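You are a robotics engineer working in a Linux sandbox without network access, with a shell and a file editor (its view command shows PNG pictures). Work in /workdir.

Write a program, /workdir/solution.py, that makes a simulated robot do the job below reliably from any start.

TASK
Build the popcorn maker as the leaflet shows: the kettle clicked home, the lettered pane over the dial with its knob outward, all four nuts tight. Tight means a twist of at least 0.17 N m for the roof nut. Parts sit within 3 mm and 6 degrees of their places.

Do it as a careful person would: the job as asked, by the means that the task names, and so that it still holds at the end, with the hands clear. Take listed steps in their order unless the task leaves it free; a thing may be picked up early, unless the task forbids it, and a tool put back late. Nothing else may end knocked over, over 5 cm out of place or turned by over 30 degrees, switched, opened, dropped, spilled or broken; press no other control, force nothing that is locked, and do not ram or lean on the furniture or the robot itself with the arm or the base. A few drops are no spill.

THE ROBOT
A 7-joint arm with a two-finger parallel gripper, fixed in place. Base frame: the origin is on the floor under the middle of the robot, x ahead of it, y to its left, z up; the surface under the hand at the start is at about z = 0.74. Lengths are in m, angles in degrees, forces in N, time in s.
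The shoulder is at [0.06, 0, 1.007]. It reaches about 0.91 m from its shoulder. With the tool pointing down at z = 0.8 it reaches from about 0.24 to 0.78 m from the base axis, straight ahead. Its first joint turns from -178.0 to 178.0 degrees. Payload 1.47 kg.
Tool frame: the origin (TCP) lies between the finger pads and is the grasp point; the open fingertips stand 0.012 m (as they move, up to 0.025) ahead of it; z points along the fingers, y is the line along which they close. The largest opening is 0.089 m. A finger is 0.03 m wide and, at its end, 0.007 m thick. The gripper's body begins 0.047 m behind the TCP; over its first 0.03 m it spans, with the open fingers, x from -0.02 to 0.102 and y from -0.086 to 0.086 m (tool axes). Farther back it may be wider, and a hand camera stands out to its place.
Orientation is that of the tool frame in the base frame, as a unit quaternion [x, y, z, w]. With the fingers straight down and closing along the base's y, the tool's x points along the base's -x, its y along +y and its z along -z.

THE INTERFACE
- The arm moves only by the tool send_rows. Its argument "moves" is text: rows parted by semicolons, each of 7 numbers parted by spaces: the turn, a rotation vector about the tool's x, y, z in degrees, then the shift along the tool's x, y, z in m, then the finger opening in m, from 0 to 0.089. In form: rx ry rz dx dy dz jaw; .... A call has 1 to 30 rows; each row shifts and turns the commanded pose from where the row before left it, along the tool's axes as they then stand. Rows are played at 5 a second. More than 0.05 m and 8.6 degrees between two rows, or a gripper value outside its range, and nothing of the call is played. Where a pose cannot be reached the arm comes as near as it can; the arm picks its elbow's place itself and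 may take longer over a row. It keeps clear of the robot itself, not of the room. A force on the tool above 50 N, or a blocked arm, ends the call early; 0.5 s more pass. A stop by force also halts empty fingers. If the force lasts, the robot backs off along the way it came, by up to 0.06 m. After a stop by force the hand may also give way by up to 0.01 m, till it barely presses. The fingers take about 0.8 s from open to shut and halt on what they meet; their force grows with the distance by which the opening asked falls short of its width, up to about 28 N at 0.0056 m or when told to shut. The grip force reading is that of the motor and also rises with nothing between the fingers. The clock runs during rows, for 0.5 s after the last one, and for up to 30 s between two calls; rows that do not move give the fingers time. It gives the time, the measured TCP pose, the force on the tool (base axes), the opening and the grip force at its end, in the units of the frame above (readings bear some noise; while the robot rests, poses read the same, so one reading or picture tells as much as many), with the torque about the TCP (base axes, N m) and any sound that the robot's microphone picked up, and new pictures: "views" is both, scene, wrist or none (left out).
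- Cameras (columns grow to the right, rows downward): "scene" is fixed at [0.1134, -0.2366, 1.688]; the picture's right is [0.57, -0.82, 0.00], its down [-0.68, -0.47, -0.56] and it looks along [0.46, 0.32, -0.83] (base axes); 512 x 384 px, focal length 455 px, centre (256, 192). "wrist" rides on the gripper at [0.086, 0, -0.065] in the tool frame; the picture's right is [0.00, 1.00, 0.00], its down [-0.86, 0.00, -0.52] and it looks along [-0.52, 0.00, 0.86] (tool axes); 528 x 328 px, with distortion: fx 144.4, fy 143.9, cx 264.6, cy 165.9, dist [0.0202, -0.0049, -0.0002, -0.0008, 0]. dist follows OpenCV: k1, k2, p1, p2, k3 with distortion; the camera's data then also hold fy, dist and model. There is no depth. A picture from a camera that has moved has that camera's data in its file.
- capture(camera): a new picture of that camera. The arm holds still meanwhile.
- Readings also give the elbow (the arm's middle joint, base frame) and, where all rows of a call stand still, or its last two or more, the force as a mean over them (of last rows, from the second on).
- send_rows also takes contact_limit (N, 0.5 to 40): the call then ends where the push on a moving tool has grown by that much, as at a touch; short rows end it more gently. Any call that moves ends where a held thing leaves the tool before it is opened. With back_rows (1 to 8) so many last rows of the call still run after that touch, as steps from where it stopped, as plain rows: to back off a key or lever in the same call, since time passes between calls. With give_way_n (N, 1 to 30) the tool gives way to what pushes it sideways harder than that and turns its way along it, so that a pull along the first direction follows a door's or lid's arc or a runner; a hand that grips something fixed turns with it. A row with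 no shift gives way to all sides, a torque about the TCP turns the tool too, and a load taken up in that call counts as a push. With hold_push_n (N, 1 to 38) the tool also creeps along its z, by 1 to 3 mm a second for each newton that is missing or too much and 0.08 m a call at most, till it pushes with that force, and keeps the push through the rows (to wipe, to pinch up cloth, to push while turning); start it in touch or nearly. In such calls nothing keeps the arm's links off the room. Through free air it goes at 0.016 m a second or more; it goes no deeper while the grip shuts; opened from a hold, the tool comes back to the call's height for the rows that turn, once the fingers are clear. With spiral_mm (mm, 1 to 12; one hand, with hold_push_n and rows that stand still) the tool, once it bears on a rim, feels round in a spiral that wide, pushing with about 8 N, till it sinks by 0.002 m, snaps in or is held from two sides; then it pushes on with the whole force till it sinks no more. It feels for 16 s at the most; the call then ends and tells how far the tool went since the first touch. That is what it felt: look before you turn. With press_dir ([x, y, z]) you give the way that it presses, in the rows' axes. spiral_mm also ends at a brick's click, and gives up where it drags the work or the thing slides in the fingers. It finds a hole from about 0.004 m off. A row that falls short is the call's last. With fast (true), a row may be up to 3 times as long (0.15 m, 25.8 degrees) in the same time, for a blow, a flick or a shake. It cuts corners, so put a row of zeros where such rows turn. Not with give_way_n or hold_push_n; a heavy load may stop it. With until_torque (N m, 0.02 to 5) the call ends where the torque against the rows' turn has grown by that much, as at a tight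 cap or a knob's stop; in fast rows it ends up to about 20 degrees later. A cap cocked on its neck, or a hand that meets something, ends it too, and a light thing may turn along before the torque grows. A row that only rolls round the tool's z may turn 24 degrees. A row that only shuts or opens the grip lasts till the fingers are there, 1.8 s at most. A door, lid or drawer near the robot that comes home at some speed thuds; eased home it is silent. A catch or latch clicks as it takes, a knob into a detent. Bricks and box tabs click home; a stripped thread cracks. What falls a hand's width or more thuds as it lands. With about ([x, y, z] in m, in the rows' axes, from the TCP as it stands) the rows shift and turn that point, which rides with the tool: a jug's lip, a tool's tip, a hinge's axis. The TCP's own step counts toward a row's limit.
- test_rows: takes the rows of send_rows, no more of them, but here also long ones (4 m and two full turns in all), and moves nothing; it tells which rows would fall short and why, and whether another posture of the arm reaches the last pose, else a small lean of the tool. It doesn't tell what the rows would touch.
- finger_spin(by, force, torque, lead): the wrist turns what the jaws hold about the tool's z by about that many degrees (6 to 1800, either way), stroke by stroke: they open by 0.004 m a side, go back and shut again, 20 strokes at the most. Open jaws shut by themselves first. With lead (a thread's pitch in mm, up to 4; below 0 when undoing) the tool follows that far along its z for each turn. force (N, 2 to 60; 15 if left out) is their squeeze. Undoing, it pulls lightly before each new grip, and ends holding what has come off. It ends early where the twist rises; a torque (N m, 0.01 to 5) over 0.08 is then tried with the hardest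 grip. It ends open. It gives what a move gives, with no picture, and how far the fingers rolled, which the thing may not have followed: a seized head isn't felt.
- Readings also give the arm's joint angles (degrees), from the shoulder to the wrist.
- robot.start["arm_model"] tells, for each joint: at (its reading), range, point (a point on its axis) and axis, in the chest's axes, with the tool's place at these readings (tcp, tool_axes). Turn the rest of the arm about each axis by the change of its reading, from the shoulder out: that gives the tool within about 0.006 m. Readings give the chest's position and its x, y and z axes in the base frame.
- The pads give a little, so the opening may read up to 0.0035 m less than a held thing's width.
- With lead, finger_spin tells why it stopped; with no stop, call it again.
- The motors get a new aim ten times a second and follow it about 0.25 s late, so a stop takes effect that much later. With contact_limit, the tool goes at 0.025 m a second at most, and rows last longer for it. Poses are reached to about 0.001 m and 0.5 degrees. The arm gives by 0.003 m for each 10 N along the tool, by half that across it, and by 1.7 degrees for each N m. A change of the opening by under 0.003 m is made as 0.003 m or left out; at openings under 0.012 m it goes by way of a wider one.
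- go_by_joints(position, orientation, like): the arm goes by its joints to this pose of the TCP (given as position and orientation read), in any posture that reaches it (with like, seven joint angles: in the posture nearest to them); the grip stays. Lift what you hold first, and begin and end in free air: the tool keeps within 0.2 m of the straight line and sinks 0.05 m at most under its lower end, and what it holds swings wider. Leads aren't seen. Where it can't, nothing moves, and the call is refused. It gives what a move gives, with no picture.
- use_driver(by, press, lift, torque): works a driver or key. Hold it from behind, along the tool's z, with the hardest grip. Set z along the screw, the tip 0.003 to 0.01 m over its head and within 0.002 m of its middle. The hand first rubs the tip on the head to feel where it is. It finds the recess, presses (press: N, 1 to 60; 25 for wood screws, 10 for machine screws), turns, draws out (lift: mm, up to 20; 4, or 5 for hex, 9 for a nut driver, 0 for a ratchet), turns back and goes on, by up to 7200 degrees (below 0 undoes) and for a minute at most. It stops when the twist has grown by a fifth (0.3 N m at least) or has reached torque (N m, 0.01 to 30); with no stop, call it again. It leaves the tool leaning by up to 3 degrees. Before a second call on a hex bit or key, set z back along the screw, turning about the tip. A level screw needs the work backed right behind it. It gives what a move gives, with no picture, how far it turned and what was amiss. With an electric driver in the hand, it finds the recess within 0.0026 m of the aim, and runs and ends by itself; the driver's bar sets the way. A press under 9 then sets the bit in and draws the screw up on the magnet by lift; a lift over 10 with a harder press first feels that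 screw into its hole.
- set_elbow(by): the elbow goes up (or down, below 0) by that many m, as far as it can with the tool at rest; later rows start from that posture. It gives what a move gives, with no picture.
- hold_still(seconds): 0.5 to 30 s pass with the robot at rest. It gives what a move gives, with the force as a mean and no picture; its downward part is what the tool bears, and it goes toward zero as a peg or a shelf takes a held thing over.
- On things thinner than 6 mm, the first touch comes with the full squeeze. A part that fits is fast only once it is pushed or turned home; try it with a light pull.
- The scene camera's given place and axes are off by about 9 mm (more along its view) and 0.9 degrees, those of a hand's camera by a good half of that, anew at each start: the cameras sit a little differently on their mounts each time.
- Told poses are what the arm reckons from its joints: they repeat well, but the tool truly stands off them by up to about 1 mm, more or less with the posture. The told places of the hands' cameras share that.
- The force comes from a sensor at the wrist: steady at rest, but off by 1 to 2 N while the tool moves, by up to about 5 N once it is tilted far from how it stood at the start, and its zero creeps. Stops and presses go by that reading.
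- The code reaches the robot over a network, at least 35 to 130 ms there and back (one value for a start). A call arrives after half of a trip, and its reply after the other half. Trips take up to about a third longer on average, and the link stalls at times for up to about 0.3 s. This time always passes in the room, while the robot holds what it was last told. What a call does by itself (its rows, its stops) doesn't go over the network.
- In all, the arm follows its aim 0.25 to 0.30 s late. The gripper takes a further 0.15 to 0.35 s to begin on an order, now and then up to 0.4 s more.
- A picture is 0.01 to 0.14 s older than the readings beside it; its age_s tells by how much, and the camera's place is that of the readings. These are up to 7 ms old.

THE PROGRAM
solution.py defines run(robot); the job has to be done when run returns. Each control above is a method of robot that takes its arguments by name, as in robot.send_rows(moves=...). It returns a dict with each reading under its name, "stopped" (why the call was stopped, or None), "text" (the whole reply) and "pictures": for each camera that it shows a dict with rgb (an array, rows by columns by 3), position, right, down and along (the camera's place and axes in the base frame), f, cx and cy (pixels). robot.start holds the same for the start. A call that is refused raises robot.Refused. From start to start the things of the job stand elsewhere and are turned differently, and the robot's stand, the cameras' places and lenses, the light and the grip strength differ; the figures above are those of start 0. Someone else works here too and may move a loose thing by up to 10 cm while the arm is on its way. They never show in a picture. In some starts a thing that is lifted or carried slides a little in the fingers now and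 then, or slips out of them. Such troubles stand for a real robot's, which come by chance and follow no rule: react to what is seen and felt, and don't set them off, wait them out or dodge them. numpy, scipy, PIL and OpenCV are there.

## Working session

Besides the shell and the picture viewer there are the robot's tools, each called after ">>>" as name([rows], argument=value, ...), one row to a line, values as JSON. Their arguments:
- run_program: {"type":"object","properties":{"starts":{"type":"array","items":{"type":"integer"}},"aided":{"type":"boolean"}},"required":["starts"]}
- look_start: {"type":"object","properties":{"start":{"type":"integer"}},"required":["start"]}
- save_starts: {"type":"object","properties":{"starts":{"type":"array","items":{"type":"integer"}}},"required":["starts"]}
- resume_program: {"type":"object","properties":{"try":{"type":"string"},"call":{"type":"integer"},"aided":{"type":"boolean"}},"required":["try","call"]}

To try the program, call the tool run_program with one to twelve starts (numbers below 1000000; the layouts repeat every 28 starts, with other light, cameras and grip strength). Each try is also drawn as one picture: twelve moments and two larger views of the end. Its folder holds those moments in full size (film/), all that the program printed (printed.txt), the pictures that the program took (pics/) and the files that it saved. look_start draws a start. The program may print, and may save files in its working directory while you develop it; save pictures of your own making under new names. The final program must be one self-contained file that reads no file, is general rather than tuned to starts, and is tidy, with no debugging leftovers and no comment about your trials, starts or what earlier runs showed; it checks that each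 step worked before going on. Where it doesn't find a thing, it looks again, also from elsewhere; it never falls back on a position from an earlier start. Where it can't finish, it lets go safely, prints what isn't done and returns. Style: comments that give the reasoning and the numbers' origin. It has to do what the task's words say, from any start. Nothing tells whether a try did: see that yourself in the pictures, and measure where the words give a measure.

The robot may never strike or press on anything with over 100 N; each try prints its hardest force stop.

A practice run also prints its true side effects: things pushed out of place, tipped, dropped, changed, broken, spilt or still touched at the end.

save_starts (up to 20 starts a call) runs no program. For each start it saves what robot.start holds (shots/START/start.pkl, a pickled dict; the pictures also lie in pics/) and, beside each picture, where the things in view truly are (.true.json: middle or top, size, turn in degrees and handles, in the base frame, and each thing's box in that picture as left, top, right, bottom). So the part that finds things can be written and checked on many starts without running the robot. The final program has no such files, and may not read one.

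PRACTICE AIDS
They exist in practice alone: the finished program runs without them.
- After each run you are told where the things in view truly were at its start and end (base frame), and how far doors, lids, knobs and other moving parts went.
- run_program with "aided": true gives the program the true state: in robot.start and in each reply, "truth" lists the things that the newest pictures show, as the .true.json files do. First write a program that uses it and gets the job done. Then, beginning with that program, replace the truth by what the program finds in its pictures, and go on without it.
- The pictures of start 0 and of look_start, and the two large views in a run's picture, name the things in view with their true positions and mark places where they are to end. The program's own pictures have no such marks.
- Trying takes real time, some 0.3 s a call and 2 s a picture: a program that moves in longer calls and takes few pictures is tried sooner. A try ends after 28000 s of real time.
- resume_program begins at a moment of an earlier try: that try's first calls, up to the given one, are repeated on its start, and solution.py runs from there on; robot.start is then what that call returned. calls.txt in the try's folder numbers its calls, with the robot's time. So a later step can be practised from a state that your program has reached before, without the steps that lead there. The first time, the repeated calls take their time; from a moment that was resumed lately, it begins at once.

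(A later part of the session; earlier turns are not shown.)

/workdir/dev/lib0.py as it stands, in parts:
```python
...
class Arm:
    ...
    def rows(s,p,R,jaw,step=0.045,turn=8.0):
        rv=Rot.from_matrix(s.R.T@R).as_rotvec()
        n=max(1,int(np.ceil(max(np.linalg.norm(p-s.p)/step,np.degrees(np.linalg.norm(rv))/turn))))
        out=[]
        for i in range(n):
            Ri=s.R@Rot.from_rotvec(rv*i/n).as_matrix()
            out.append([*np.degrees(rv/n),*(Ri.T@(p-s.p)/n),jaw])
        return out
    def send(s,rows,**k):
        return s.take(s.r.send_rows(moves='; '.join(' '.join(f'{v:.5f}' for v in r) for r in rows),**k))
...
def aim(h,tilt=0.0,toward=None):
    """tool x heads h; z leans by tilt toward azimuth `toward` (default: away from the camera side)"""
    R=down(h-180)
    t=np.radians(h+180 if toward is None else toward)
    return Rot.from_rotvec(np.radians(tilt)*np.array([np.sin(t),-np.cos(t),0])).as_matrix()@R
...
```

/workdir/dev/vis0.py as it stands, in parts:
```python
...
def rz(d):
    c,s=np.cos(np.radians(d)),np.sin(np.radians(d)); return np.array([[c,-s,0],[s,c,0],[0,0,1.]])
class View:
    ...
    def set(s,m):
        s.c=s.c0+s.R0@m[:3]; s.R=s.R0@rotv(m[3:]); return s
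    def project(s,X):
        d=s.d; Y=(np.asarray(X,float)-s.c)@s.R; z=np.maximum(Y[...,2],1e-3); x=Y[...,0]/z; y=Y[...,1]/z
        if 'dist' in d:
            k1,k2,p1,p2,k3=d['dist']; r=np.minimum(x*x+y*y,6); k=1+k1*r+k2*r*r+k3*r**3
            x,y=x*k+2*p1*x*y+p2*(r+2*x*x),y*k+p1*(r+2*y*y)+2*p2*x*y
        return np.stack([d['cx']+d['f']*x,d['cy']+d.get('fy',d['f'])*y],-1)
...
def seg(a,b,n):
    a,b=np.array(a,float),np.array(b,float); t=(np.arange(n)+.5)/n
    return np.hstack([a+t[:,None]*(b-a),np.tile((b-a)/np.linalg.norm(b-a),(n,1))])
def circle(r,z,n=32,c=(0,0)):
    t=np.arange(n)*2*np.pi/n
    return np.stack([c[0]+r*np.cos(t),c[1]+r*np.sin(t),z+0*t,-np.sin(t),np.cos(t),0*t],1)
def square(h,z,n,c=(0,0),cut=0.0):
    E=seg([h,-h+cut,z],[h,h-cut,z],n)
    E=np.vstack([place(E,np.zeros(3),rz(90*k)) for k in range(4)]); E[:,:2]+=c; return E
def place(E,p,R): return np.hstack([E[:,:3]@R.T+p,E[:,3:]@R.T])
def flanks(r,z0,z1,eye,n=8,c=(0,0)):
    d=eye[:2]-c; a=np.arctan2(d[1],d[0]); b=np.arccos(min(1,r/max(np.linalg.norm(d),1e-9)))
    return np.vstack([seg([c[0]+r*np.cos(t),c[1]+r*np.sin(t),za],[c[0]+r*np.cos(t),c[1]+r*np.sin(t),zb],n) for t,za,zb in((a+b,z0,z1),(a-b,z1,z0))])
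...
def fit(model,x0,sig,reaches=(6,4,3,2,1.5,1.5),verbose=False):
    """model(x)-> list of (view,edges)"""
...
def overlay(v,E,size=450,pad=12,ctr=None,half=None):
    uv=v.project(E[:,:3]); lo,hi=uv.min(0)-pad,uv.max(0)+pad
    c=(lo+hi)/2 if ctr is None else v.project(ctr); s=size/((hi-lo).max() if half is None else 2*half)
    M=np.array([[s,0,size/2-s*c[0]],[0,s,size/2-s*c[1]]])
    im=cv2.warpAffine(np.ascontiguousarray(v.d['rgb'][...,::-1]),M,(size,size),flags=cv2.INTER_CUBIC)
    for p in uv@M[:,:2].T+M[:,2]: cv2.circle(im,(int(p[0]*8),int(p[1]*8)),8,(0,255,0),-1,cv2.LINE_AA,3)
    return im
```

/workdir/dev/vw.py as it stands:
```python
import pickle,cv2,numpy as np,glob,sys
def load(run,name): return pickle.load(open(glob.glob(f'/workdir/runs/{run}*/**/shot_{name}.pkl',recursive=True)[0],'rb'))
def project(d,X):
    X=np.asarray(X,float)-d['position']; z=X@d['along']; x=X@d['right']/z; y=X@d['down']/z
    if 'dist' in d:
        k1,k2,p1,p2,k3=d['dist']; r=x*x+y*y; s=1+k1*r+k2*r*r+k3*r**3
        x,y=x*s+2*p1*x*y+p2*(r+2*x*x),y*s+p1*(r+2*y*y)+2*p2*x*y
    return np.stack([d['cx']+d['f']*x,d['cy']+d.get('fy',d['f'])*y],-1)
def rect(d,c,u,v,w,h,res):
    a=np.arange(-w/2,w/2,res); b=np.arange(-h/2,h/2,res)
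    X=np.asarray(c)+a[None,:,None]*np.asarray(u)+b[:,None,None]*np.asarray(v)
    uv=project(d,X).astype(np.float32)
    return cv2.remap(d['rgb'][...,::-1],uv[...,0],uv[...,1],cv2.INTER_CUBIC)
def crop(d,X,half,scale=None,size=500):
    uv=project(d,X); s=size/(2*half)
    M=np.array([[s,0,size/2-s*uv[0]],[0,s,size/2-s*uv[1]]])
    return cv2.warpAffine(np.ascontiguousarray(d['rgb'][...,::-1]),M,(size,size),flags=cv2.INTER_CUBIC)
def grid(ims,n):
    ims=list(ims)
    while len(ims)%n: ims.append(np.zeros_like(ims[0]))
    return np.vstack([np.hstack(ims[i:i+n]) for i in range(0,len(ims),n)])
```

View /workdir/tmp/a.png

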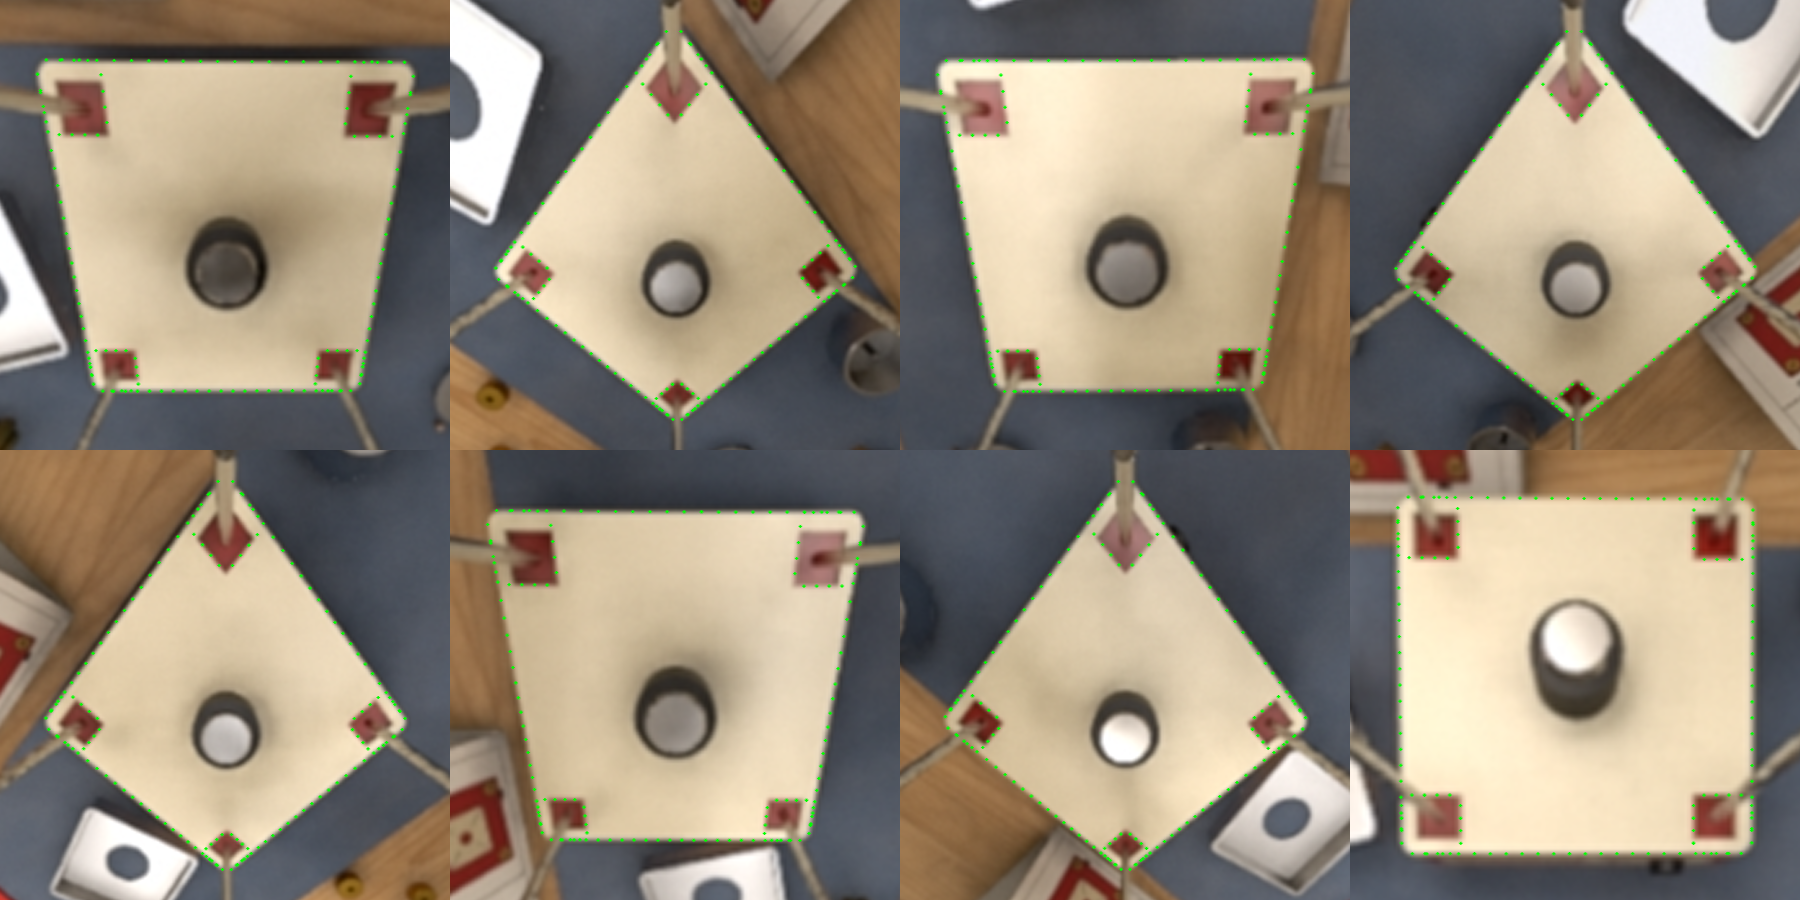

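```bash
cd /workdir; cat > tmp/q.py <<'E'
import sys; sys.path.insert(0,'dev')
from vw import load,grid
from vis0 import *
np.set_printoptions(precision=5,suppress=True,linewidth=150)
names=['base0','base45','base90','base135','base-45','base-90','base-135','baseT1','baseT2']
V=[View(load('006',n)) for n in names]
def model(x):
    E=np.vstack([square(x[10],0,20,cut=0.008)]+[square(x[12],0,4,c=(a*x[11],b*x[11]),cut=0.002) for a in(1,-1) for b in(1,-1)])
    E=place(E,x[:3],rz(x[3]))
    return [(v.set(x[4:10]),E) for v in V]
x0=np.r_[0.6686,-0.0609,0.798,0,np.load('tmp/mount2.npy'),0.082,0.065,0.0105]
sig=np.r_[.01,.01,.01,3,[.005]*3,[.01]*3,.003,.003,.002]
x,q,rms,sd=fit(model,x0,sig,(2,2,1.5,1.5)); print(x,q,rms,sd,sep='\n')
m=x[4:10]; np.save('tmp/mount2.npy',m); B=x[:3]; RB=rz(x[3])
out=[]
def meas(title,views,f,x0,sig,re=(4,3,2,1.5,1.5),show=2):
    V=[View(load(*n.split(':')) if ':' in n else load('006',n),m) for n in views]
    mod=lambda x:[(v,f(x,v)) for v in V]
    x,q,rms,sd=fit(mod,np.array(x0,float),sig,re); print(title,x,round(q,2),round(rms,2),'\n   sd',sd)
    for v,E in mod(x)[:show]: out.append(overlay(v,E,300))
def arc(E,v,c,far=True,lim=0.0):
    return E
# pedestal
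def ped(x,v):
    e=v.c-B; a=np.arctan2(e[1],e[0])
    near=place(circle(x[0],0,32)[[-6,-4,-2,0,2,4,6]],np.zeros(3),rz(np.degrees(a)))
    E=np.vstack([near,flanks(x[0],0.004,x[1]-.004,e,4),circle(x[0],x[1])[::2],circle(x[2],x[3])])
    return place(E,B,np.eye(3))
meas('pedestal r h stub r h',['base_in','base_side','005:base_in','baseT1','baseT2'],ped,[0.0175,0.032,0.0125,0.042],[.002]*4,show=3)
def rods(x,v):
    L=[]
    for a in(1,-1):
        for b in (1,-1):
            c=B+RB@[a*x[0],b*x[0],0]; L.append(flanks(x[1],0.82,0.92,v.c,10,c[:2]))
    return np.vstack(L)
meas('rods',names,rods,[0.065,0.0025],[.002]*2,(2,1.5,1.5),1)
meas('kettle x y z ro ri pin_r pin_z floor',['kettle','005:kettle2','005:kettle'],lambda x,v:place(np.vstack([circle(x[3],x[2]),circle(x[4],x[2]),circle(x[5],x[6],12)]),[x[0],x[1],0],np.eye(3)),[.7285,-.2138,.796,.028,.025,.002,.785],[.002]*7,(3,2,1.5,1.5))
meas('lid x y z r knob r z',['lid','005:lid2','005:lid'],lambda x,v:place(np.vstack([circle(x[3],x[2]),circle(x[4],x[5],16),flanks(x[4],x[2]+.003,x[5]-.002,v.c-[x[0],x[1],0],3)]),[x[0],x[1],0],np.eye(3)),[.56,-.243,.756,.029,.007,.771],[.002]*6)
meas('catcher x y yaw h z hin hole zf',['catcher2','catcher','baseT3','base90'],lambda x,v:place(np.vstack([square(x[3],x[4],12,cut=.008),square(x[5],x[4],12,cut=.008),circle(x[6],x[7])]),[x[0],x[1],0],rz(x[2])),[.635,.1035,-76,.05,.772,.0478,.019,.750],[.002,.002,2]+[.002]*5,(3,2,1.5,1.5))
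meas('roof x y yaw h z hc hr cream knob kz',['roof2','roof'],lambda x,v:place(np.vstack([square(x[3],x[4],16,cut=.008),square(x[7],x[4],12,cut=.003),circle(x[8],x[9],16)]+[circle(x[6],x[4],10,(a*x[5],b*x[5])) for a in(1,-1) for b in(1,-1)]),[x[0],x[1],0],rz(x[2])),[.663,.31,-103,.082,.752,.065,.0035,.043,.009,.786],[.002,.002,2]+[.002]*7)
def post(x,v):
    h,w,d,r,z=x[3:8]
    E=np.vstack([seg([h,-h+.001,z],[h,-w-.001,z],4),seg([h,w+.001,z],[h,h-.001,z],4),seg([h-.001,-w,z],[d+.001,-w,z],2),seg([d+.001,w,z],[h-.001,w,z],2),seg([d,-w+.001,z],[d,w-.001,z],2)])
    E=np.vstack([place(E,np.zeros(3),rz(90*k)) for k in range(4)]+[circle(r,z,16)])
    return place(E,[x[0],x[1],0],rz(x[2]))
meas('post x y yaw h w d r z',['post_top','post_top2','post_side'],post,[.523,.2548,0,.01,.002,.006,.0032,.872],[.002,.002,2]+[.001]*5,(3,2,1.5,1.5))
meas('nut x y r z rh',['005:nut2','005:nut'],lambda x,v:place(np.vstack([circle(x[2],x[3]),circle(x[4],x[3],12)]),[x[0],x[1],0],np.eye(3)),[.405,-.07,.0125,.758,.003],[.002]*5)
meas('stirrer x y r z rh',['005:stir2','005:stir'],lambda x,v:place(np.vstack([circle(x[2],x[3]),circle(x[4],x[3],12)]),[x[0],x[1],0],np.eye(3)),[.414,-.145,.007,.772,.003],[.002]*5,(3,2,1.5,1.5))
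cv2.imwrite('tmp/a.png',grid(out,6))
E
python3 tmp/q.py
```

```text
[ 0.66861 -0.06092  0.79818  0.09982  0.00008  0.00106 -0.01262  0.01537  0.00572  0.00049  0.08241  0.06497  0.01018]
0.9744384198295895
0.16506795826957177
[0.00002 0.00002 0.00014 0.03355 0.00024 0.00022 0.00015 0.00065 0.0009  0.00046 0.00005 0.00004 0.00002]
pedestal r h stub r h [0.0195  0.0287  0.01378 0.03927] 0.78 0.32 
   sd [0.00004 0.00014 0.00005 0.0001 ]
rods [0.06482 0.0028 ] 0.68 0.36 
   sd [0.00003 0.00002]
kettle x y z ro ri pin_r pin_z floor [ 0.72794 -0.21384  0.7965   0.02767  0.02461  0.00176  0.78434] 0.88 0.29 
   sd [0.00004 0.00004 0.00012 0.00005 0.00005 0.00006 0.00029]
lid x y z r knob r z [ 0.56049 -0.24401  0.758    0.029    0.0076   0.77103] 0.97 0.25 
   sd [0.00004 0.00003 0.00013 0.00004 0.00004 0.00017]
catcher x y yaw h z hin hole zf [  0.6353    0.1029  -75.97972   0.0503    0.77185   0.04671   0.02011   0.7509 ] 0.96 0.19 
   sd [0.00003 0.00003 0.05771 0.00004 0.00011 0.00004 0.00005 0.00018]
roof x y yaw h z hc hr cream knob kz [   0.66327    0.30904 -102.9322     0.08172    0.75378    0.06474    0.0034     0.04215    0.01048    0.78623] 0.9 0.24 
   sd [0.00003 0.00004 0.03356 0.00006 0.0001  0.00006 0.00005 0.00004 0.00009 0.00029]
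post x y yaw h w d r z [0.52286 0.25404 0.08549 0.01    0.00191 0.00612 0.00318 0.8724 ] 0.8 0.28 
   sd [0.00003 0.00003 0.2045  0.00003 0.00005 0.00006 0.00004 0.00006]
nut x y r z rh [ 0.4065  -0.07116  0.01236  0.75813  0.00303] 0.89 0.27 
   sd [0.00008 0.00005 0.00005 0.00015 0.00006]
stirrer x y r z rh [ 0.41502 -0.14663  0.00672  0.77218  0.00301] 0.93 0.27 
   sd [0.00007 0.00005 0.00004 0.00011 0.00006]
```

View /workdir/tmp/a.png

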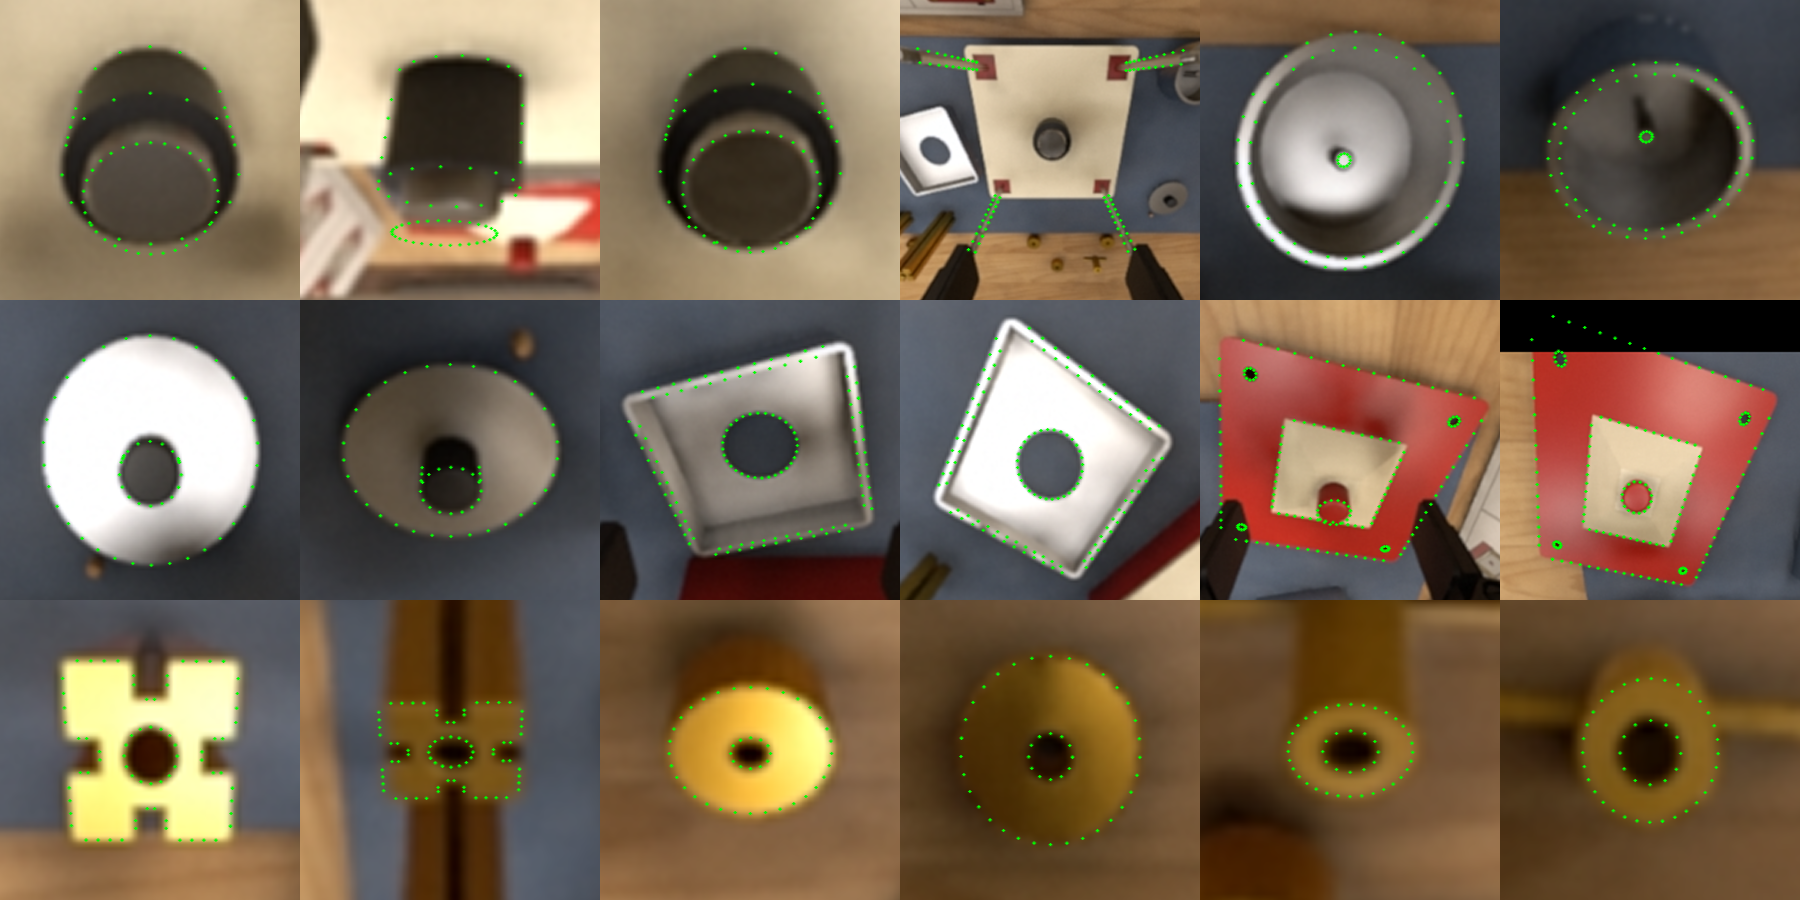

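```bash
cd /workdir; cat > dev/e4.py <<'E'
def run(robot):
    a=Arm(robot)
    cp,cR=a.p.copy(),a.R.copy()
    def mv(p,R=None,extra=0,pre=None,step=0.045):
        nonlocal cp,cR
        R=cR if R is None else R; rows=[]
        for q in (pre or [])+[p]:
            a.p,a.R=cp,cR; rows+=a.rows(np.array(q,float),R,0.089,step); cp,cR=np.array(q,float),R
        a.send(rows+[[0]*6+[0.089]]*extra)
        return np.r_[(a.p-cp)*1000,np.degrees(Rot.from_matrix(a.R@cR.T).as_rotvec())]
    np.set_printoptions(precision=2,suppress=True,linewidth=150)
    mv([0.45,0.2,1.05],aim(120)); T=np.array([0.62,0.05,1.0]); print(mv(T,aim(0),2))
    for ax in (1,0):
        out=[]
        for k in list(range(1,13))+list(range(11,-1,-1)):
            p=T.copy(); p[ax]+=k*0.00025; e=mv(p); out.append((a.p-T)*1000)
        print('ramp',ax); print(np.array(out).T)
    rng=np.random.default_rng(0)
    for kind in ['long','slow','zwig','yaw']:
        print(kind)
        for i in range(6):
            T=np.array([0.62,0.05,1.0])+rng.uniform(-.03,.03,3)
            if kind=='long': e=mv(T,extra=1)
            if kind=='slow': e=mv(T,extra=1,step=0.004)
            if kind=='zwig': e=mv(T,extra=1,pre=[T+[0.003,0.003,0.003],T-[0.002,0.002,0.002],T+[0.001,0.001,0.001],T-[0.0005,0.0005,0.0005]])
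            if kind=='yaw': e=mv(T,extra=1,pre=[T+[0,0,0.02]],step=0.01)
            print(e,a.o['joint angles'])
E
cat dev/lib0.py dev/e4.py > solution.py
```

```text
(no output)
```

>>> run_program(starts=[2,3], aided=true)

```text
start 2: the program ran to its end; ended at 97 s after 74 calls; force stops 0; side effects: none; picture: runs/007_start2/film.png
truly, at the start (base frame, m): popcorn maker base middle [0.664, -0.06, 0.839], turned -90.0 degrees; popcorn catcher middle [0.635, 0.104, 0.76], turned -76.0 degrees; kernel stirrer middle [0.414, -0.145, 0.756], turned -92.0 degrees; kettle lid middle [0.56, -0.243, 0.759], turned 16.0 degrees; corner post middle [0.523, 0.325, 0.81], turned -90.0 degrees; corner post middle [0.523, 0.255, 0.81], turned -90.0 degrees; corner post middle [0.523, 0.185, 0.81], turned -90.0 degrees; corner post middle [0.523, 0.115, 0.81], turned -90.0 degrees; side pane middle [0.726, -0.38, 0.807], turned -90.0 degrees; side pane middle [0.661, -0.38, 0.807], turned -90.0 degrees; side pane middle [0.596, -0.38, 0.807], turned -90.0 degrees; hatch pane middle [0.525, -0.38, 0.807], turned -90.0 degrees; popcorn maker roof middle [0.663, 0.31, 0.767], turned -103.0 degrees; popping kettle middle [0.728, -0.213, 0.772], turned 158.0 degrees; roof nut middle [0.468, -0.16, 0.749], turned -46.0 degrees; roof nut middle [0.405, -0.07, 0.749], turned -68.0 degrees
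truly, at the end (base frame, m): popcorn maker base middle [0.664, -0.06, 0.839], turned -90.0 degrees; popcorn catcher middle [0.635, 0.104, 0.76], turned -76.0 degrees; kernel stirrer middle [0.414, -0.145, 0.756], turned -92.0 degrees; kettle lid middle [0.56, -0.243, 0.759], turned 16.0 degrees; corner post middle [0.523, 0.325, 0.81], turned -90.0 degrees; corner post middle [0.523, 0.255, 0.81], turned -90.0 degrees; corner post middle [0.523, 0.185, 0.81], turned -90.0 degrees; corner post middle [0.523, 0.115, 0.81], turned -90.0 degrees; side pane middle [0.726, -0.38, 0.807], turned -90.0 degrees; side pane middle [0.661, -0.38, 0.807], turned -90.0 degrees; side pane middle [0.596, -0.38, 0.807], turned -90.0 degrees; hatch pane middle [0.525, -0.38, 0.807], turned -90.0 degrees; popcorn maker roof middle [0.663, 0.31, 0.767], turned -103.0 degrees; popping kettle middle [0.728, -0.213, 0.772], turned 158.0 degrees; roof nut middle [0.468, -0.16, 0.749], turned -46.0 degrees; roof nut middle [0.405, -0.07, 0.749], turned -68.0 degrees
  1.6  1.6  2.   2.4  1.3  1.4  1.4  1.4  1.4  1.5  0.1  0.2  0.3  0.2  0.2]
 [ 0.5  0.5  0.5  0.5  0.5  0.2  0.2  0.2  0.2  0.2  0.2  0.2  0.3  0.3  0.4  0.4  0.4  0.4  0.4  0.2  0.2  0.1  0.2  0.2]]
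ramp 0
[[ 0.1  0.1  0.5  0.5  1.4  1.4  1.4  1.4  1.4  1.4  1.9  2.9  2.9  1.9  2.   1.4  1.4  1.4  1.4  0.6  0.7  0.6  0.6  0.1]
 [ 0.3  0.3 -0.4 -0.4  0.1  0.1  0.2  0.1  0.1  0.2 -0.7 -0.2 -0.3 -0.8 -0.7  0.1  0.   0.   0.  -0.7 -0.6 -0.6 -0.6  0.3]
 [ 0.1  0.2  0.2  0.2  0.1  0.2  0.2  0.2  0.2  0.2  0.4  0.3  0.3  0.4  0.4  0.4  0.4  0.4  0.4  0.2  0.1  0.1  0.1  0.2]]
long
[ 0.48 -0.29 -0.26 -0.    0.11 -0.  ] [11.9, 19.4, -9.9, 91.3, 3.5, 69.6, 1.3]
[-0.49 -0.6   0.73  0.   -0.11 -0.  ] [15.0, 11.2, -8.6, 93.7, 1.7, 75.2, 6.1]
[ 0.   -0.17 -0.02 -0.    0.11 -0.  ] [13.6, 18.9, -8.8, 87.0, 3.0, 74.4, 4.5]
[-0.1   0.15 -0.16  0.    0.   -0.  ] [13.4, 23.7, -8.4, 85.4, 3.6, 71.2, 4.5]
[ 0.56  0.18  0.32  0.    0.   -0.  ] [9.8, 21.4, -9.7, 81.6, 3.7, 77.2, -0.1]
[-0.44  0.11  0.61  0.    0.   -0.  ] [14.5, 13.5, -7.9, 94.2, 1.9, 72.4, 6.3]
slow
[ 1.02 -0.16  0.2   0.    0.   -0.  ] [12.4, 15.5, -8.8, 96.7, 2.5, 68.0, 3.0]
[ 0.04 -0.14  0.67  0.    0.   -0.  ] [13.5, 12.6, -8.1, 94.4, 1.9, 73.1, 5.1]
[-0.02 -0.32  0.17  0.    0.   -0.  ] [11.4, 18.4, -8.8, 83.2, 2.8, 78.6, 2.5]
[-0.05 -0.13  0.57  0.    0.   -0.  ] [12.0, 23.6, -8.0, 79.1, 3.3, 77.5, 3.9]
[-0.81  0.06  0.49  0.    0.   -0.  ] [11.3, 19.7, -8.5, 89.8, 3.0, 70.8, 2.4]
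[-0.59  0.28  0.69  0.    0.   -0.  ] [11.8, 20.0, -8.2, 87.6, 2.9, 72.6, 3.3]
zwig
[-0.85  0.03  0.46  0.    0.   -0.  ] [13.6, 17.2, -7.4, 85.5, 2.2, 77.5, 6.0]
[-0.97 -0.49  0.19  0.    0.   -0.  ] [12.4, 15.5, -7.9, 93.8, 2.2, 70.9, 4.1]
[-0.76 -0.27  0.4   0.    0.   -0.  ] [11.0, 18.2, -8.3, 89.4, 2.7, 72.6, 2.3]
[-1.02 -0.43  0.71  0.    0.   -0.  ] [12.5, 21.9, -11.8, 82.1, 4.5, 76.5, 0.5]
[-0.94 -0.06  0.47  0.    0.   -0.  ] [16.7, 12.1, -10.4, 93.8, 2.3, 74.3, 5.9]
[-0.86 -0.19 -0.11  0.    0.   -0.  ] [16.4, 15.0, -10.1, 97.2, 2.8, 68.0, 5.7]
yaw
[-0.57  0.38 -0.02  0.    0.   -0.  ] [13.1, 14.9, -11.5, 93.5, 3.1, 71.9, 0.9]
[-0.68 -0.04 -0.12  0.    0.   -0.  ] [12.4, 21.2, -11.1, 88.7, 4.2, 70.5, 0.7]
[-1.37  0.59 -0.15  0.    0.   -0.  ] [13.0, 16.2, -11.1, 95.3, 3.3, 68.8, 1.1]
[-1.12  0.18 -0.02  0.    0.   -0.  ] [12.7, 17.8, -10.7, 87.4, 3.4, 75.2, 1.7]
[-1.07  0.27 -0.21  0.    0.   -0.  ] [16.0, 14.1, -9.0, 95.3, 2.3, 70.8, 6.5]
[-0.83 -0.45 -0.83  0.    0.   -0.  ] [14.6, 12.1, -9.6, 92.6, 2.1, 75.5, 4.7]

start 3: the program ran to its end; ended at 94 s after 74 calls; force stops 0; side effects: none; picture: runs/007_start3/film.png
truly, at the start (base frame, m): popcorn maker base middle [0.664, 0.04, 0.839], turned -90.0 degrees; popcorn catcher middle [0.707, 0.206, 0.76], turned 171.0 degrees; kernel stirrer middle [0.511, 0.062, 0.764], turned 162.0 degrees; kettle lid middle [0.61, -0.173, 0.759], turned 2.0 degrees; corner post middle [0.523, 0.425, 0.81], turned -90.0 degrees; corner post middle [0.523, 0.355, 0.81], turned -90.0 degrees; corner post middle [0.523, 0.285, 0.81], turned -90.0 degrees; corner post middle [0.523, 0.215, 0.81], turned -90.0 degrees; side pane middle [0.726, -0.28, 0.807], turned -90.0 degrees; side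 pane middle [0.661, -0.28, 0.807], turned -90.0 degrees; side pane middle [0.596, -0.28, 0.807], turned -90.0 degrees; hatch pane middle [0.525, -0.28, 0.807], turned -90.0 degrees; popcorn maker roof middle [0.668, 0.403, 0.767], turned -74.0 degrees; popping kettle middle [0.755, -0.15, 0.772], turned 25.0 degrees; roof nut middle [0.463, -0.079, 0.752], turned 90.0 degrees; roof nut middle [0.36, 0.238, 0.749], turned -148.0 degrees
truly, at the end (base frame, m): popcorn maker base middle [0.664, 0.04, 0.839], turned -90.0 degrees; popcorn catcher middle [0.707, 0.206, 0.76], turned 171.0 degrees; kernel stirrer middle [0.511, 0.062, 0.764], turned 162.0 degrees; kettle lid middle [0.61, -0.173, 0.759], turned 2.0 degrees; corner post middle [0.523, 0.425, 0.81], turned -90.0 degrees; corner post middle [0.523, 0.355, 0.81], turned -90.0 degrees; corner post middle [0.523, 0.285, 0.81], turned -90.0 degrees; corner post middle [0.523, 0.215, 0.81], turned -90.0 degrees; side pane middle [0.726, -0.28, 0.807], turned -90.0 degrees; side pane middle [0.661, -0.28, 0.807], turned -90.0 degrees; side pane middle [0.596, -0.28, 0.807], turned -90.0 degrees; hatch pane middle [0.525, -0.28, 0.807], turned -90.0 degrees; popcorn maker roof middle [0.668, 0.403, 0.767], turned -74.0 degrees; popping kettle middle [0.755, -0.15, 0.772], turned 25.0 degrees; roof nut middle [0.463, -0.079, 0.752], turned 90.0 degrees; roof nut middle [0.36, 0.238, 0.749], turned -148.0 degrees
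  1.7  1.7  1.7  1.7  1.7  1.7  0.2  0.2  0.2  0.2  0.2]
 [ 0.3  0.2  0.2  0.2  0.2  0.2  0.2  0.2  0.2  0.2  0.2  0.2  0.2  0.3  0.4  0.4  0.4  0.4  0.4  0.2  0.3  0.2  0.3  0.3]]
ramp 0
[[ 0.2  0.2  0.2  0.9  1.6  1.6  1.6  1.6  1.6  1.6  1.6  3.2  3.1  1.5  1.6  1.6  1.6  1.6  1.6  1.6  0.8  0.8  0.2  0.2]
 [ 0.2  0.2  0.2 -0.3  0.5  0.5  0.5  0.5  0.5  0.5  0.5  0.1  0.1  0.4  0.4  0.4  0.4  0.4  0.4  0.4 -0.2 -0.1  0.6  0.5]
 [ 0.3  0.2  0.2  0.1  0.   0.   0.   0.   0.   0.   0.   0.2  0.1  0.   0.1  0.1  0.1  0.1  0.1  0.1  0.  -0.1  0.3  0.2]]
long
[-0.32 -0.09 -0.36 -0.    0.23  0.23] [15.5, 19.7, -14.2, 91.2, 5.1, 69.9, 0.1]
[-0.09  0.6   0.13 -0.    0.11  0.23] [19.0, 11.6, -13.0, 93.4, 2.7, 75.4, 5.3]
[ 0.2   0.23 -0.52 -0.    0.34  0.23] [17.2, 19.3, -13.1, 86.8, 4.5, 74.7, 3.4]
[-0.7   0.05 -0.86 -0.    0.23  0.23] [16.7, 24.1, -12.6, 85.3, 5.4, 71.5, 3.2]
[ 0.16  0.68 -0.48 -0.    0.23  0.23] [13.1, 21.8, -13.9, 81.5, 5.3, 77.5, -1.2]
[ 0.16  0.21  0.01 -0.    0.23  0.23] [18.2, 13.9, -12.1, 93.9, 3.1, 72.6, 5.3]
slow
[ 1.02  0.44  0.2  -0.    0.23  0.23] [16.0, 15.9, -12.9, 96.5, 3.8, 68.2, 2.0]
[-0.06  0.86  0.57 -0.    0.11  0.23] [17.3, 12.9, -12.2, 94.2, 2.8, 73.4, 4.3]
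[ 0.58  0.08  0.17 -0.    0.23  0.23] [17.7, 19.2, -16.6, 82.7, 5.5, 79.1, 0.7]
[ 0.15  0.17  0.37 -0.    0.23  0.23] [17.8, 24.3, -15.7, 78.7, 6.6, 78.0, 1.8]
[-0.41 -0.24  0.59 -0.    0.23  0.23] [17.6, 20.3, -16.1, 89.4, 5.9, 71.2, 0.3]
[-0.29  0.78  0.29 -0.    0.23  0.23] [18.0, 20.7, -15.8, 87.3, 5.8, 73.0, 1.3]
zwig
[-0.25  0.03  0.56 -0.    0.23  0.23] [19.8, 17.8, -15.0, 85.0, 4.7, 78.0, 4.3]
[-0.37 -0.09  0.49 -0.    0.23  0.23] [18.9, 16.1, -15.4, 93.3, 4.5, 71.3, 2.4]
[-0.36  0.13  0.3  -0.    0.23  0.23] [17.1, 18.8, -15.7, 89.1, 5.3, 73.0, 0.5]
[ 0.38  0.17  0.71 -0.    0.11  0.23] [15.5, 22.5, -15.7, 81.5, 6.1, 76.9, -0.7]
[-0.44  0.74  0.67 -0.    0.23  0.23] [20.3, 12.5, -14.4, 93.4, 3.2, 74.6, 5.1]
[-0.56  0.71  0.39  0.    0.    0.11] [19.9, 15.3, -14.0, 96.9, 4.0, 68.3, 4.9]
yaw
[-0.37  0.38  0.18 -0.    0.11  0.11] [16.4, 15.2, -15.4, 93.3, 4.2, 72.1, 0.1]
[-0.28  0.26  0.28 -0.    0.11  0.11] [15.4, 21.6, -14.8, 88.4, 5.7, 70.8, -0.4]
[-0.47  0.39  0.15 -0.    0.11  0.11] [16.2, 16.6, -14.8, 95.1, 4.5, 69.0, 0.2]
[-0.62  0.28  0.58 -0.    0.11  0.11] [15.7, 18.1, -14.4, 87.1, 4.6, 75.4, 0.8]
[-0.67  0.07  0.39 -0.    0.11  0.11] [19.1, 14.4, -12.7, 95.1, 3.3, 71.0, 5.7]
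[-0.53  0.55 -0.33 -0.    0.11  0.11] [17.8, 12.3, -13.1, 92.4, 2.9, 75.7, 4.1]
```

```bash
cd /workdir; ls -la --time-style=full-iso runs/00[78]*/; cat runs/007*/printed.txt runs/008*/printed.txt
```

```text
runs/007_start2/:
total 1468
drwxr-xr-x 4 agent agent    4096 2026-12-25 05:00:02.392147729 +0000 .
drwxr-xr-x 8 agent agent    4096 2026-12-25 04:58:59.320147729 +0000 ..
-rw-r--r-- 1 agent agent    1466 1970-01-01 00:00:00.000000000 +0000 calls.txt
drwxr-xr-x 2 agent agent    4096 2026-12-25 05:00:02.304147729 +0000 film
-rw-r--r-- 1 agent agent 1470851 1970-01-01 00:00:00.000000000 +0000 film.png
drwxr-xr-x 2 agent agent    4096 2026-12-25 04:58:59.794501024 +0000 pics
-rw-r--r-- 1 agent agent    2714 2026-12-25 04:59:54.864147729 +0000 printed.txt
-rw-r--r-- 1 agent agent    3503 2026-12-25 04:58:59.310477757 +0000 solution.py

runs/007_start3/:
total 1456
drwxr-xr-x 4 agent agent    4096 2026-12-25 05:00:01.500147729 +0000 .
drwxr-xr-x 8 agent agent    4096 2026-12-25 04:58:59.320147729 +0000 ..
-rw-r--r-- 1 agent agent    1465 1970-01-01 00:00:00.000000000 +0000 calls.txt
drwxr-xr-x 2 agent agent    4096 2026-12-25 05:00:01.416147729 +0000 film
-rw-r--r-- 1 agent agent 1459519 1970-01-01 00:00:00.000000000 +0000 film.png
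drwxr-xr-x 2 agent agent    4096 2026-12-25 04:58:59.808679324 +0000 pics
-rw-r--r-- 1 agent agent    2734 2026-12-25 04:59:53.852147729 +0000 printed.txt
-rw-r--r-- 1 agent agent    3503 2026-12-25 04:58:59.330343975 +0000 solution.py
[ 0.    0.1   0.5  -0.    0.23 -0.11]
ramp 1
[[ 0.1  0.1  0.1  0.1  0.1  0.   0.   0.   0.   0.   0.  -0.4 -0.4  0.   0.   0.   0.   0.   0.   0.1  0.1  0.1  0.1  0.1]
 [ 0.1  0.1  0.1  0.1  0.1  1.8  1.6  1.6  1.6  1.6  1.6  2.   2.4  1.3  1.4  1.4  1.4  1.4  1.5  0.1  0.2  0.3  0.2  0.2]
 [ 0.5  0.5  0.5  0.5  0.5  0.2  0.2  0.2  0.2  0.2  0.2  0.2  0.3  0.3  0.4  0.4  0.4  0.4  0.4  0.2  0.2  0.1  0.2  0.2]]
ramp 0
[[ 0.1  0.1  0.5  0.5  1.4  1.4  1.4  1.4  1.4  1.4  1.9  2.9  2.9  1.9  2.   1.4  1.4  1.4  1.4  0.6  0.7  0.6  0.6  0.1]
 [ 0.3  0.3 -0.4 -0.4  0.1  0.1  0.2  0.1  0.1  0.2 -0.7 -0.2 -0.3 -0.8 -0.7  0.1  0.   0.   0.  -0.7 -0.6 -0.6 -0.6  0.3]
 [ 0.1  0.2  0.2  0.2  0.1  0.2  0.2  0.2  0.2  0.2  0.4  0.3  0.3  0.4  0.4  0.4  0.4  0.4  0.4  0.2  0.1  0.1  0.1  0.2]]
long
[ 0.48 -0.29 -0.26 -0.    0.11 -0.  ] [11.9, 19.4, -9.9, 91.3, 3.5, 69.6, 1.3]
[-0.49 -0.6   0.73  0.   -0.11 -0.  ] [15.0, 11.2, -8.6, 93.7, 1.7, 75.2, 6.1]
[ 0.   -0.17 -0.02 -0.    0.11 -0.  ] [13.6, 18.9, -8.8, 87.0, 3.0, 74.4, 4.5]
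[-0.1   0.15 -0.16  0.    0.   -0.  ] [13.4, 23.7, -8.4, 85.4, 3.6, 71.2, 4.5]
[ 0.56  0.18  0.32  0.    0.   -0.  ] [9.8, 21.4, -9.7, 81.6, 3.7, 77.2, -0.1]
[-0.44  0.11  0.61  0.    0.   -0.  ] [14.5, 13.5, -7.9, 94.2, 1.9, 72.4, 6.3]
slow
[ 1.02 -0.16  0.2   0.    0.   -0.  ] [12.4, 15.5, -8.8, 96.7, 2.5, 68.0, 3.0]
[ 0.04 -0.14  0.67  0.    0.   -0.  ] [13.5, 12.6, -8.1, 94.4, 1.9, 73.1, 5.1]
[-0.02 -0.32  0.17  0.    0.   -0.  ] [11.4, 18.4, -8.8, 83.2, 2.8, 78.6, 2.5]
[-0.05 -0.13  0.57  0.    0.   -0.  ] [12.0, 23.6, -8.0, 79.1, 3.3, 77.5, 3.9]
[-0.81  0.06  0.49  0.    0.   -0.  ] [11.3, 19.7, -8.5, 89.8, 3.0, 70.8, 2.4]
[-0.59  0.28  0.69  0.    0.   -0.  ] [11.8, 20.0, -8.2, 87.6, 2.9, 72.6, 3.3]
zwig
[-0.85  0.03  0.46  0.    0.   -0.  ] [13.6, 17.2, -7.4, 85.5, 2.2, 77.5, 6.0]
[-0.97 -0.49  0.19  0.    0.   -0.  ] [12.4, 15.5, -7.9, 93.8, 2.2, 70.9, 4.1]
[-0.76 -0.27  0.4   0.    0.   -0.  ] [11.0, 18.2, -8.3, 89.4, 2.7, 72.6, 2.3]
[-1.02 -0.43  0.71  0.    0.   -0.  ] [12.5, 21.9, -11.8, 82.1, 4.5, 76.5, 0.5]
[-0.94 -0.06  0.47  0.    0.   -0.  ] [16.7, 12.1, -10.4, 93.8, 2.3, 74.3, 5.9]
[-0.86 -0.19 -0.11  0.    0.   -0.  ] [16.4, 15.0, -10.1, 97.2, 2.8, 68.0, 5.7]
yaw
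[-0.57  0.38 -0.02  0.    0.   -0.  ] [13.1, 14.9, -11.5, 93.5, 3.1, 71.9, 0.9]
[-0.68 -0.04 -0.12  0.    0.   -0.  ] [12.4, 21.2, -11.1, 88.7, 4.2, 70.5, 0.7]
[-1.37  0.59 -0.15  0.    0.   -0.  ] [13.0, 16.2, -11.1, 95.3, 3.3, 68.8, 1.1]
[-1.12  0.18 -0.02  0.    0.   -0.  ] [12.7, 17.8, -10.7, 87.4, 3.4, 75.2, 1.7]
[-1.07  0.27 -0.21  0.    0.   -0.  ] [16.0, 14.1, -9.0, 95.3, 2.3, 70.8, 6.5]
[-0.83 -0.45 -0.83  0.    0.   -0.  ] [14.6, 12.1, -9.6, 92.6, 2.1, 75.5, 4.7]
[ 0.2   0.3   0.2  -0.    0.23  0.23]
ramp 1
[[ 0.1  0.1  0.1  0.1  0.1  0.3  0.3  0.3  0.3  0.3  0.3 -0.3 -0.3  0.2  0.2  0.2  0.2  0.2  0.2  0.3  0.2  0.2  0.2  0.2]
 [ 0.4  0.4  0.4  0.4  0.4  2.1  2.   2.   2.   2.   2.   2.3  2.5  1.7  1.7  1.7  1.7  1.7  1.7  0.2  0.2  0.2  0.2  0.2]
 [ 0.3  0.2  0.2  0.2  0.2  0.2  0.2  0.2  0.2  0.2  0.2  0.2  0.2  0.3  0.4  0.4  0.4  0.4  0.4  0.2  0.3  0.2  0.3  0.3]]
ramp 0
[[ 0.2  0.2  0.2  0.9  1.6  1.6  1.6  1.6  1.6  1.6  1.6  3.2  3.1  1.5  1.6  1.6  1.6  1.6  1.6  1.6  0.8  0.8  0.2  0.2]
 [ 0.2  0.2  0.2 -0.3  0.5  0.5  0.5  0.5  0.5  0.5  0.5  0.1  0.1  0.4  0.4  0.4  0.4  0.4  0.4  0.4 -0.2 -0.1  0.6  0.5]
 [ 0.3  0.2  0.2  0.1  0.   0.   0.   0.   0.   0.   0.   0.2  0.1  0.   0.1  0.1  0.1  0.1  0.1  0.1  0.  -0.1  0.3  0.2]]
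long
[-0.32 -0.09 -0.36 -0.    0.23  0.23] [15.5, 19.7, -14.2, 91.2, 5.1, 69.9, 0.1]
[-0.09  0.6   0.13 -0.    0.11  0.23] [19.0, 11.6, -13.0, 93.4, 2.7, 75.4, 5.3]
[ 0.2   0.23 -0.52 -0.    0.34  0.23] [17.2, 19.3, -13.1, 86.8, 4.5, 74.7, 3.4]
[-0.7   0.05 -0.86 -0.    0.23  0.23] [16.7, 24.1, -12.6, 85.3, 5.4, 71.5, 3.2]
[ 0.16  0.68 -0.48 -0.    0.23  0.23] [13.1, 21.8, -13.9, 81.5, 5.3, 77.5, -1.2]
[ 0.16  0.21  0.01 -0.    0.23  0.23] [18.2, 13.9, -12.1, 93.9, 3.1, 72.6, 5.3]
slow
[ 1.02  0.44  0.2  -0.    0.23  0.23] [16.0, 15.9, -12.9, 96.5, 3.8, 68.2, 2.0]
[-0.06  0.86  0.57 -0.    0.11  0.23] [17.3, 12.9, -12.2, 94.2, 2.8, 73.4, 4.3]
[ 0.58  0.08  0.17 -0.    0.23  0.23] [17.7, 19.2, -16.6, 82.7, 5.5, 79.1, 0.7]
[ 0.15  0.17  0.37 -0.    0.23  0.23] [17.8, 24.3, -15.7, 78.7, 6.6, 78.0, 1.8]
[-0.41 -0.24  0.59 -0.    0.23  0.23] [17.6, 20.3, -16.1, 89.4, 5.9, 71.2, 0.3]
[-0.29  0.78  0.29 -0.    0.23  0.23] [18.0, 20.7, -15.8, 87.3, 5.8, 73.0, 1.3]
zwig
[-0.25  0.03  0.56 -0.    0.23  0.23] [19.8, 17.8, -15.0, 85.0, 4.7, 78.0, 4.3]
[-0.37 -0.09  0.49 -0.    0.23  0.23] [18.9, 16.1, -15.4, 93.3, 4.5, 71.3, 2.4]
[-0.36  0.13  0.3  -0.    0.23  0.23] [17.1, 18.8, -15.7, 89.1, 5.3, 73.0, 0.5]
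[ 0.38  0.17  0.71 -0.    0.11  0.23] [15.5, 22.5, -15.7, 81.5, 6.1, 76.9, -0.7]
[-0.44  0.74  0.67 -0.    0.23  0.23] [20.3, 12.5, -14.4, 93.4, 3.2, 74.6, 5.1]
[-0.56  0.71  0.39  0.    0.    0.11] [19.9, 15.3, -14.0, 96.9, 4.0, 68.3, 4.9]
yaw
[-0.37  0.38  0.18 -0.    0.11  0.11] [16.4, 15.2, -15.4, 93.3, 4.2, 72.1, 0.1]
[-0.28  0.26  0.28 -0.    0.11  0.11] [15.4, 21.6, -14.8, 88.4, 5.7, 70.8, -0.4]
[-0.47  0.39  0.15 -0.    0.11  0.11] [16.2, 16.6, -14.8, 95.1, 4.5, 69.0, 0.2]
[-0.62  0.28  0.58 -0.    0.11  0.11] [15.7, 18.1, -14.4, 87.1, 4.6, 75.4, 0.8]
[-0.67  0.07  0.39 -0.    0.11  0.11] [19.1, 14.4, -12.7, 95.1, 3.3, 71.0, 5.7]
[-0.53  0.55 -0.33 -0.    0.11  0.11] [17.8, 12.3, -13.1, 92.4, 2.9, 75.7, 4.1]cat: 'runs/008*/printed.txt': No such file or directory
```

```bash
cd /workdir; cat > tmp/q.py <<'E'
import sys; sys.path.insert(0,'dev')
from vw import load,grid
from vis0 import *
import itertools
out=[]
def boxes(g):
    tip=0.012+0.055*np.sqrt(1-((g/2-0.009)/0.055)**2)-0.04204
    B=[(-.02,.02,-.045,.045,-.077,-.047),(-.037,.037,-.05,.05,-.15,-.077),(.069,.103,-.016,.016,-.095,-.05),(.03,.075,-.005,.005,-.125,-.08),(-.066,-.025,-.019,.019,-.125,-.083)]
    for s in(1,-1):
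        B+=[(-.015,.015,*sorted([s*g/2,s*(g/2+.009)]),tip-.035,tip),(-.016,.016,*sorted([s*g/2*.5,s*(g/2+.03)]),-.06,tip-.045),(-.012,.012,*sorted([s*.03,s*(.06+g*.29)]),-.095,-.045)]
    return B
for k in range(4):
    d=load('006',f'grip{k}'); v=View(d)
    if k==0:
        # scene camera offset from fingertips is found by eye below
        pass
    c=v.project(d['tcp']+d['R']@[0,0,-0.06]); s=4.2
    M=np.array([[s,0,400-s*c[0]],[0,s,400-s*c[1]]])
    im=cv2.warpAffine(np.ascontiguousarray(d['rgb'][...,::-1]),M,(800,800),flags=cv2.INTER_CUBIC)
    im=(255*(im/255.)**0.6).astype(np.uint8)
    for b in boxes(d['gap']):
        P=np.array(list(itertools.product(b[:2],b[2:4],b[4:])))
        uv=(v.project(P@d['R'].T+d['tcp'])+[float(sys.argv[1]),float(sys.argv[2])])@M[:,:2].T+M[:,2]
        for i in range(8):
            for j in (1,2,4):
                if i<i^j: cv2.line(im,tuple(map(int,uv[i])),tuple(map(int,uv[i^j])),(0,255,0),1,cv2.LINE_AA)
    out.append(im)
cv2.imwrite('tmp/a.png',grid(out,2))
E
python3 tmp/q.py -4 0
```

```text
(no output)
```

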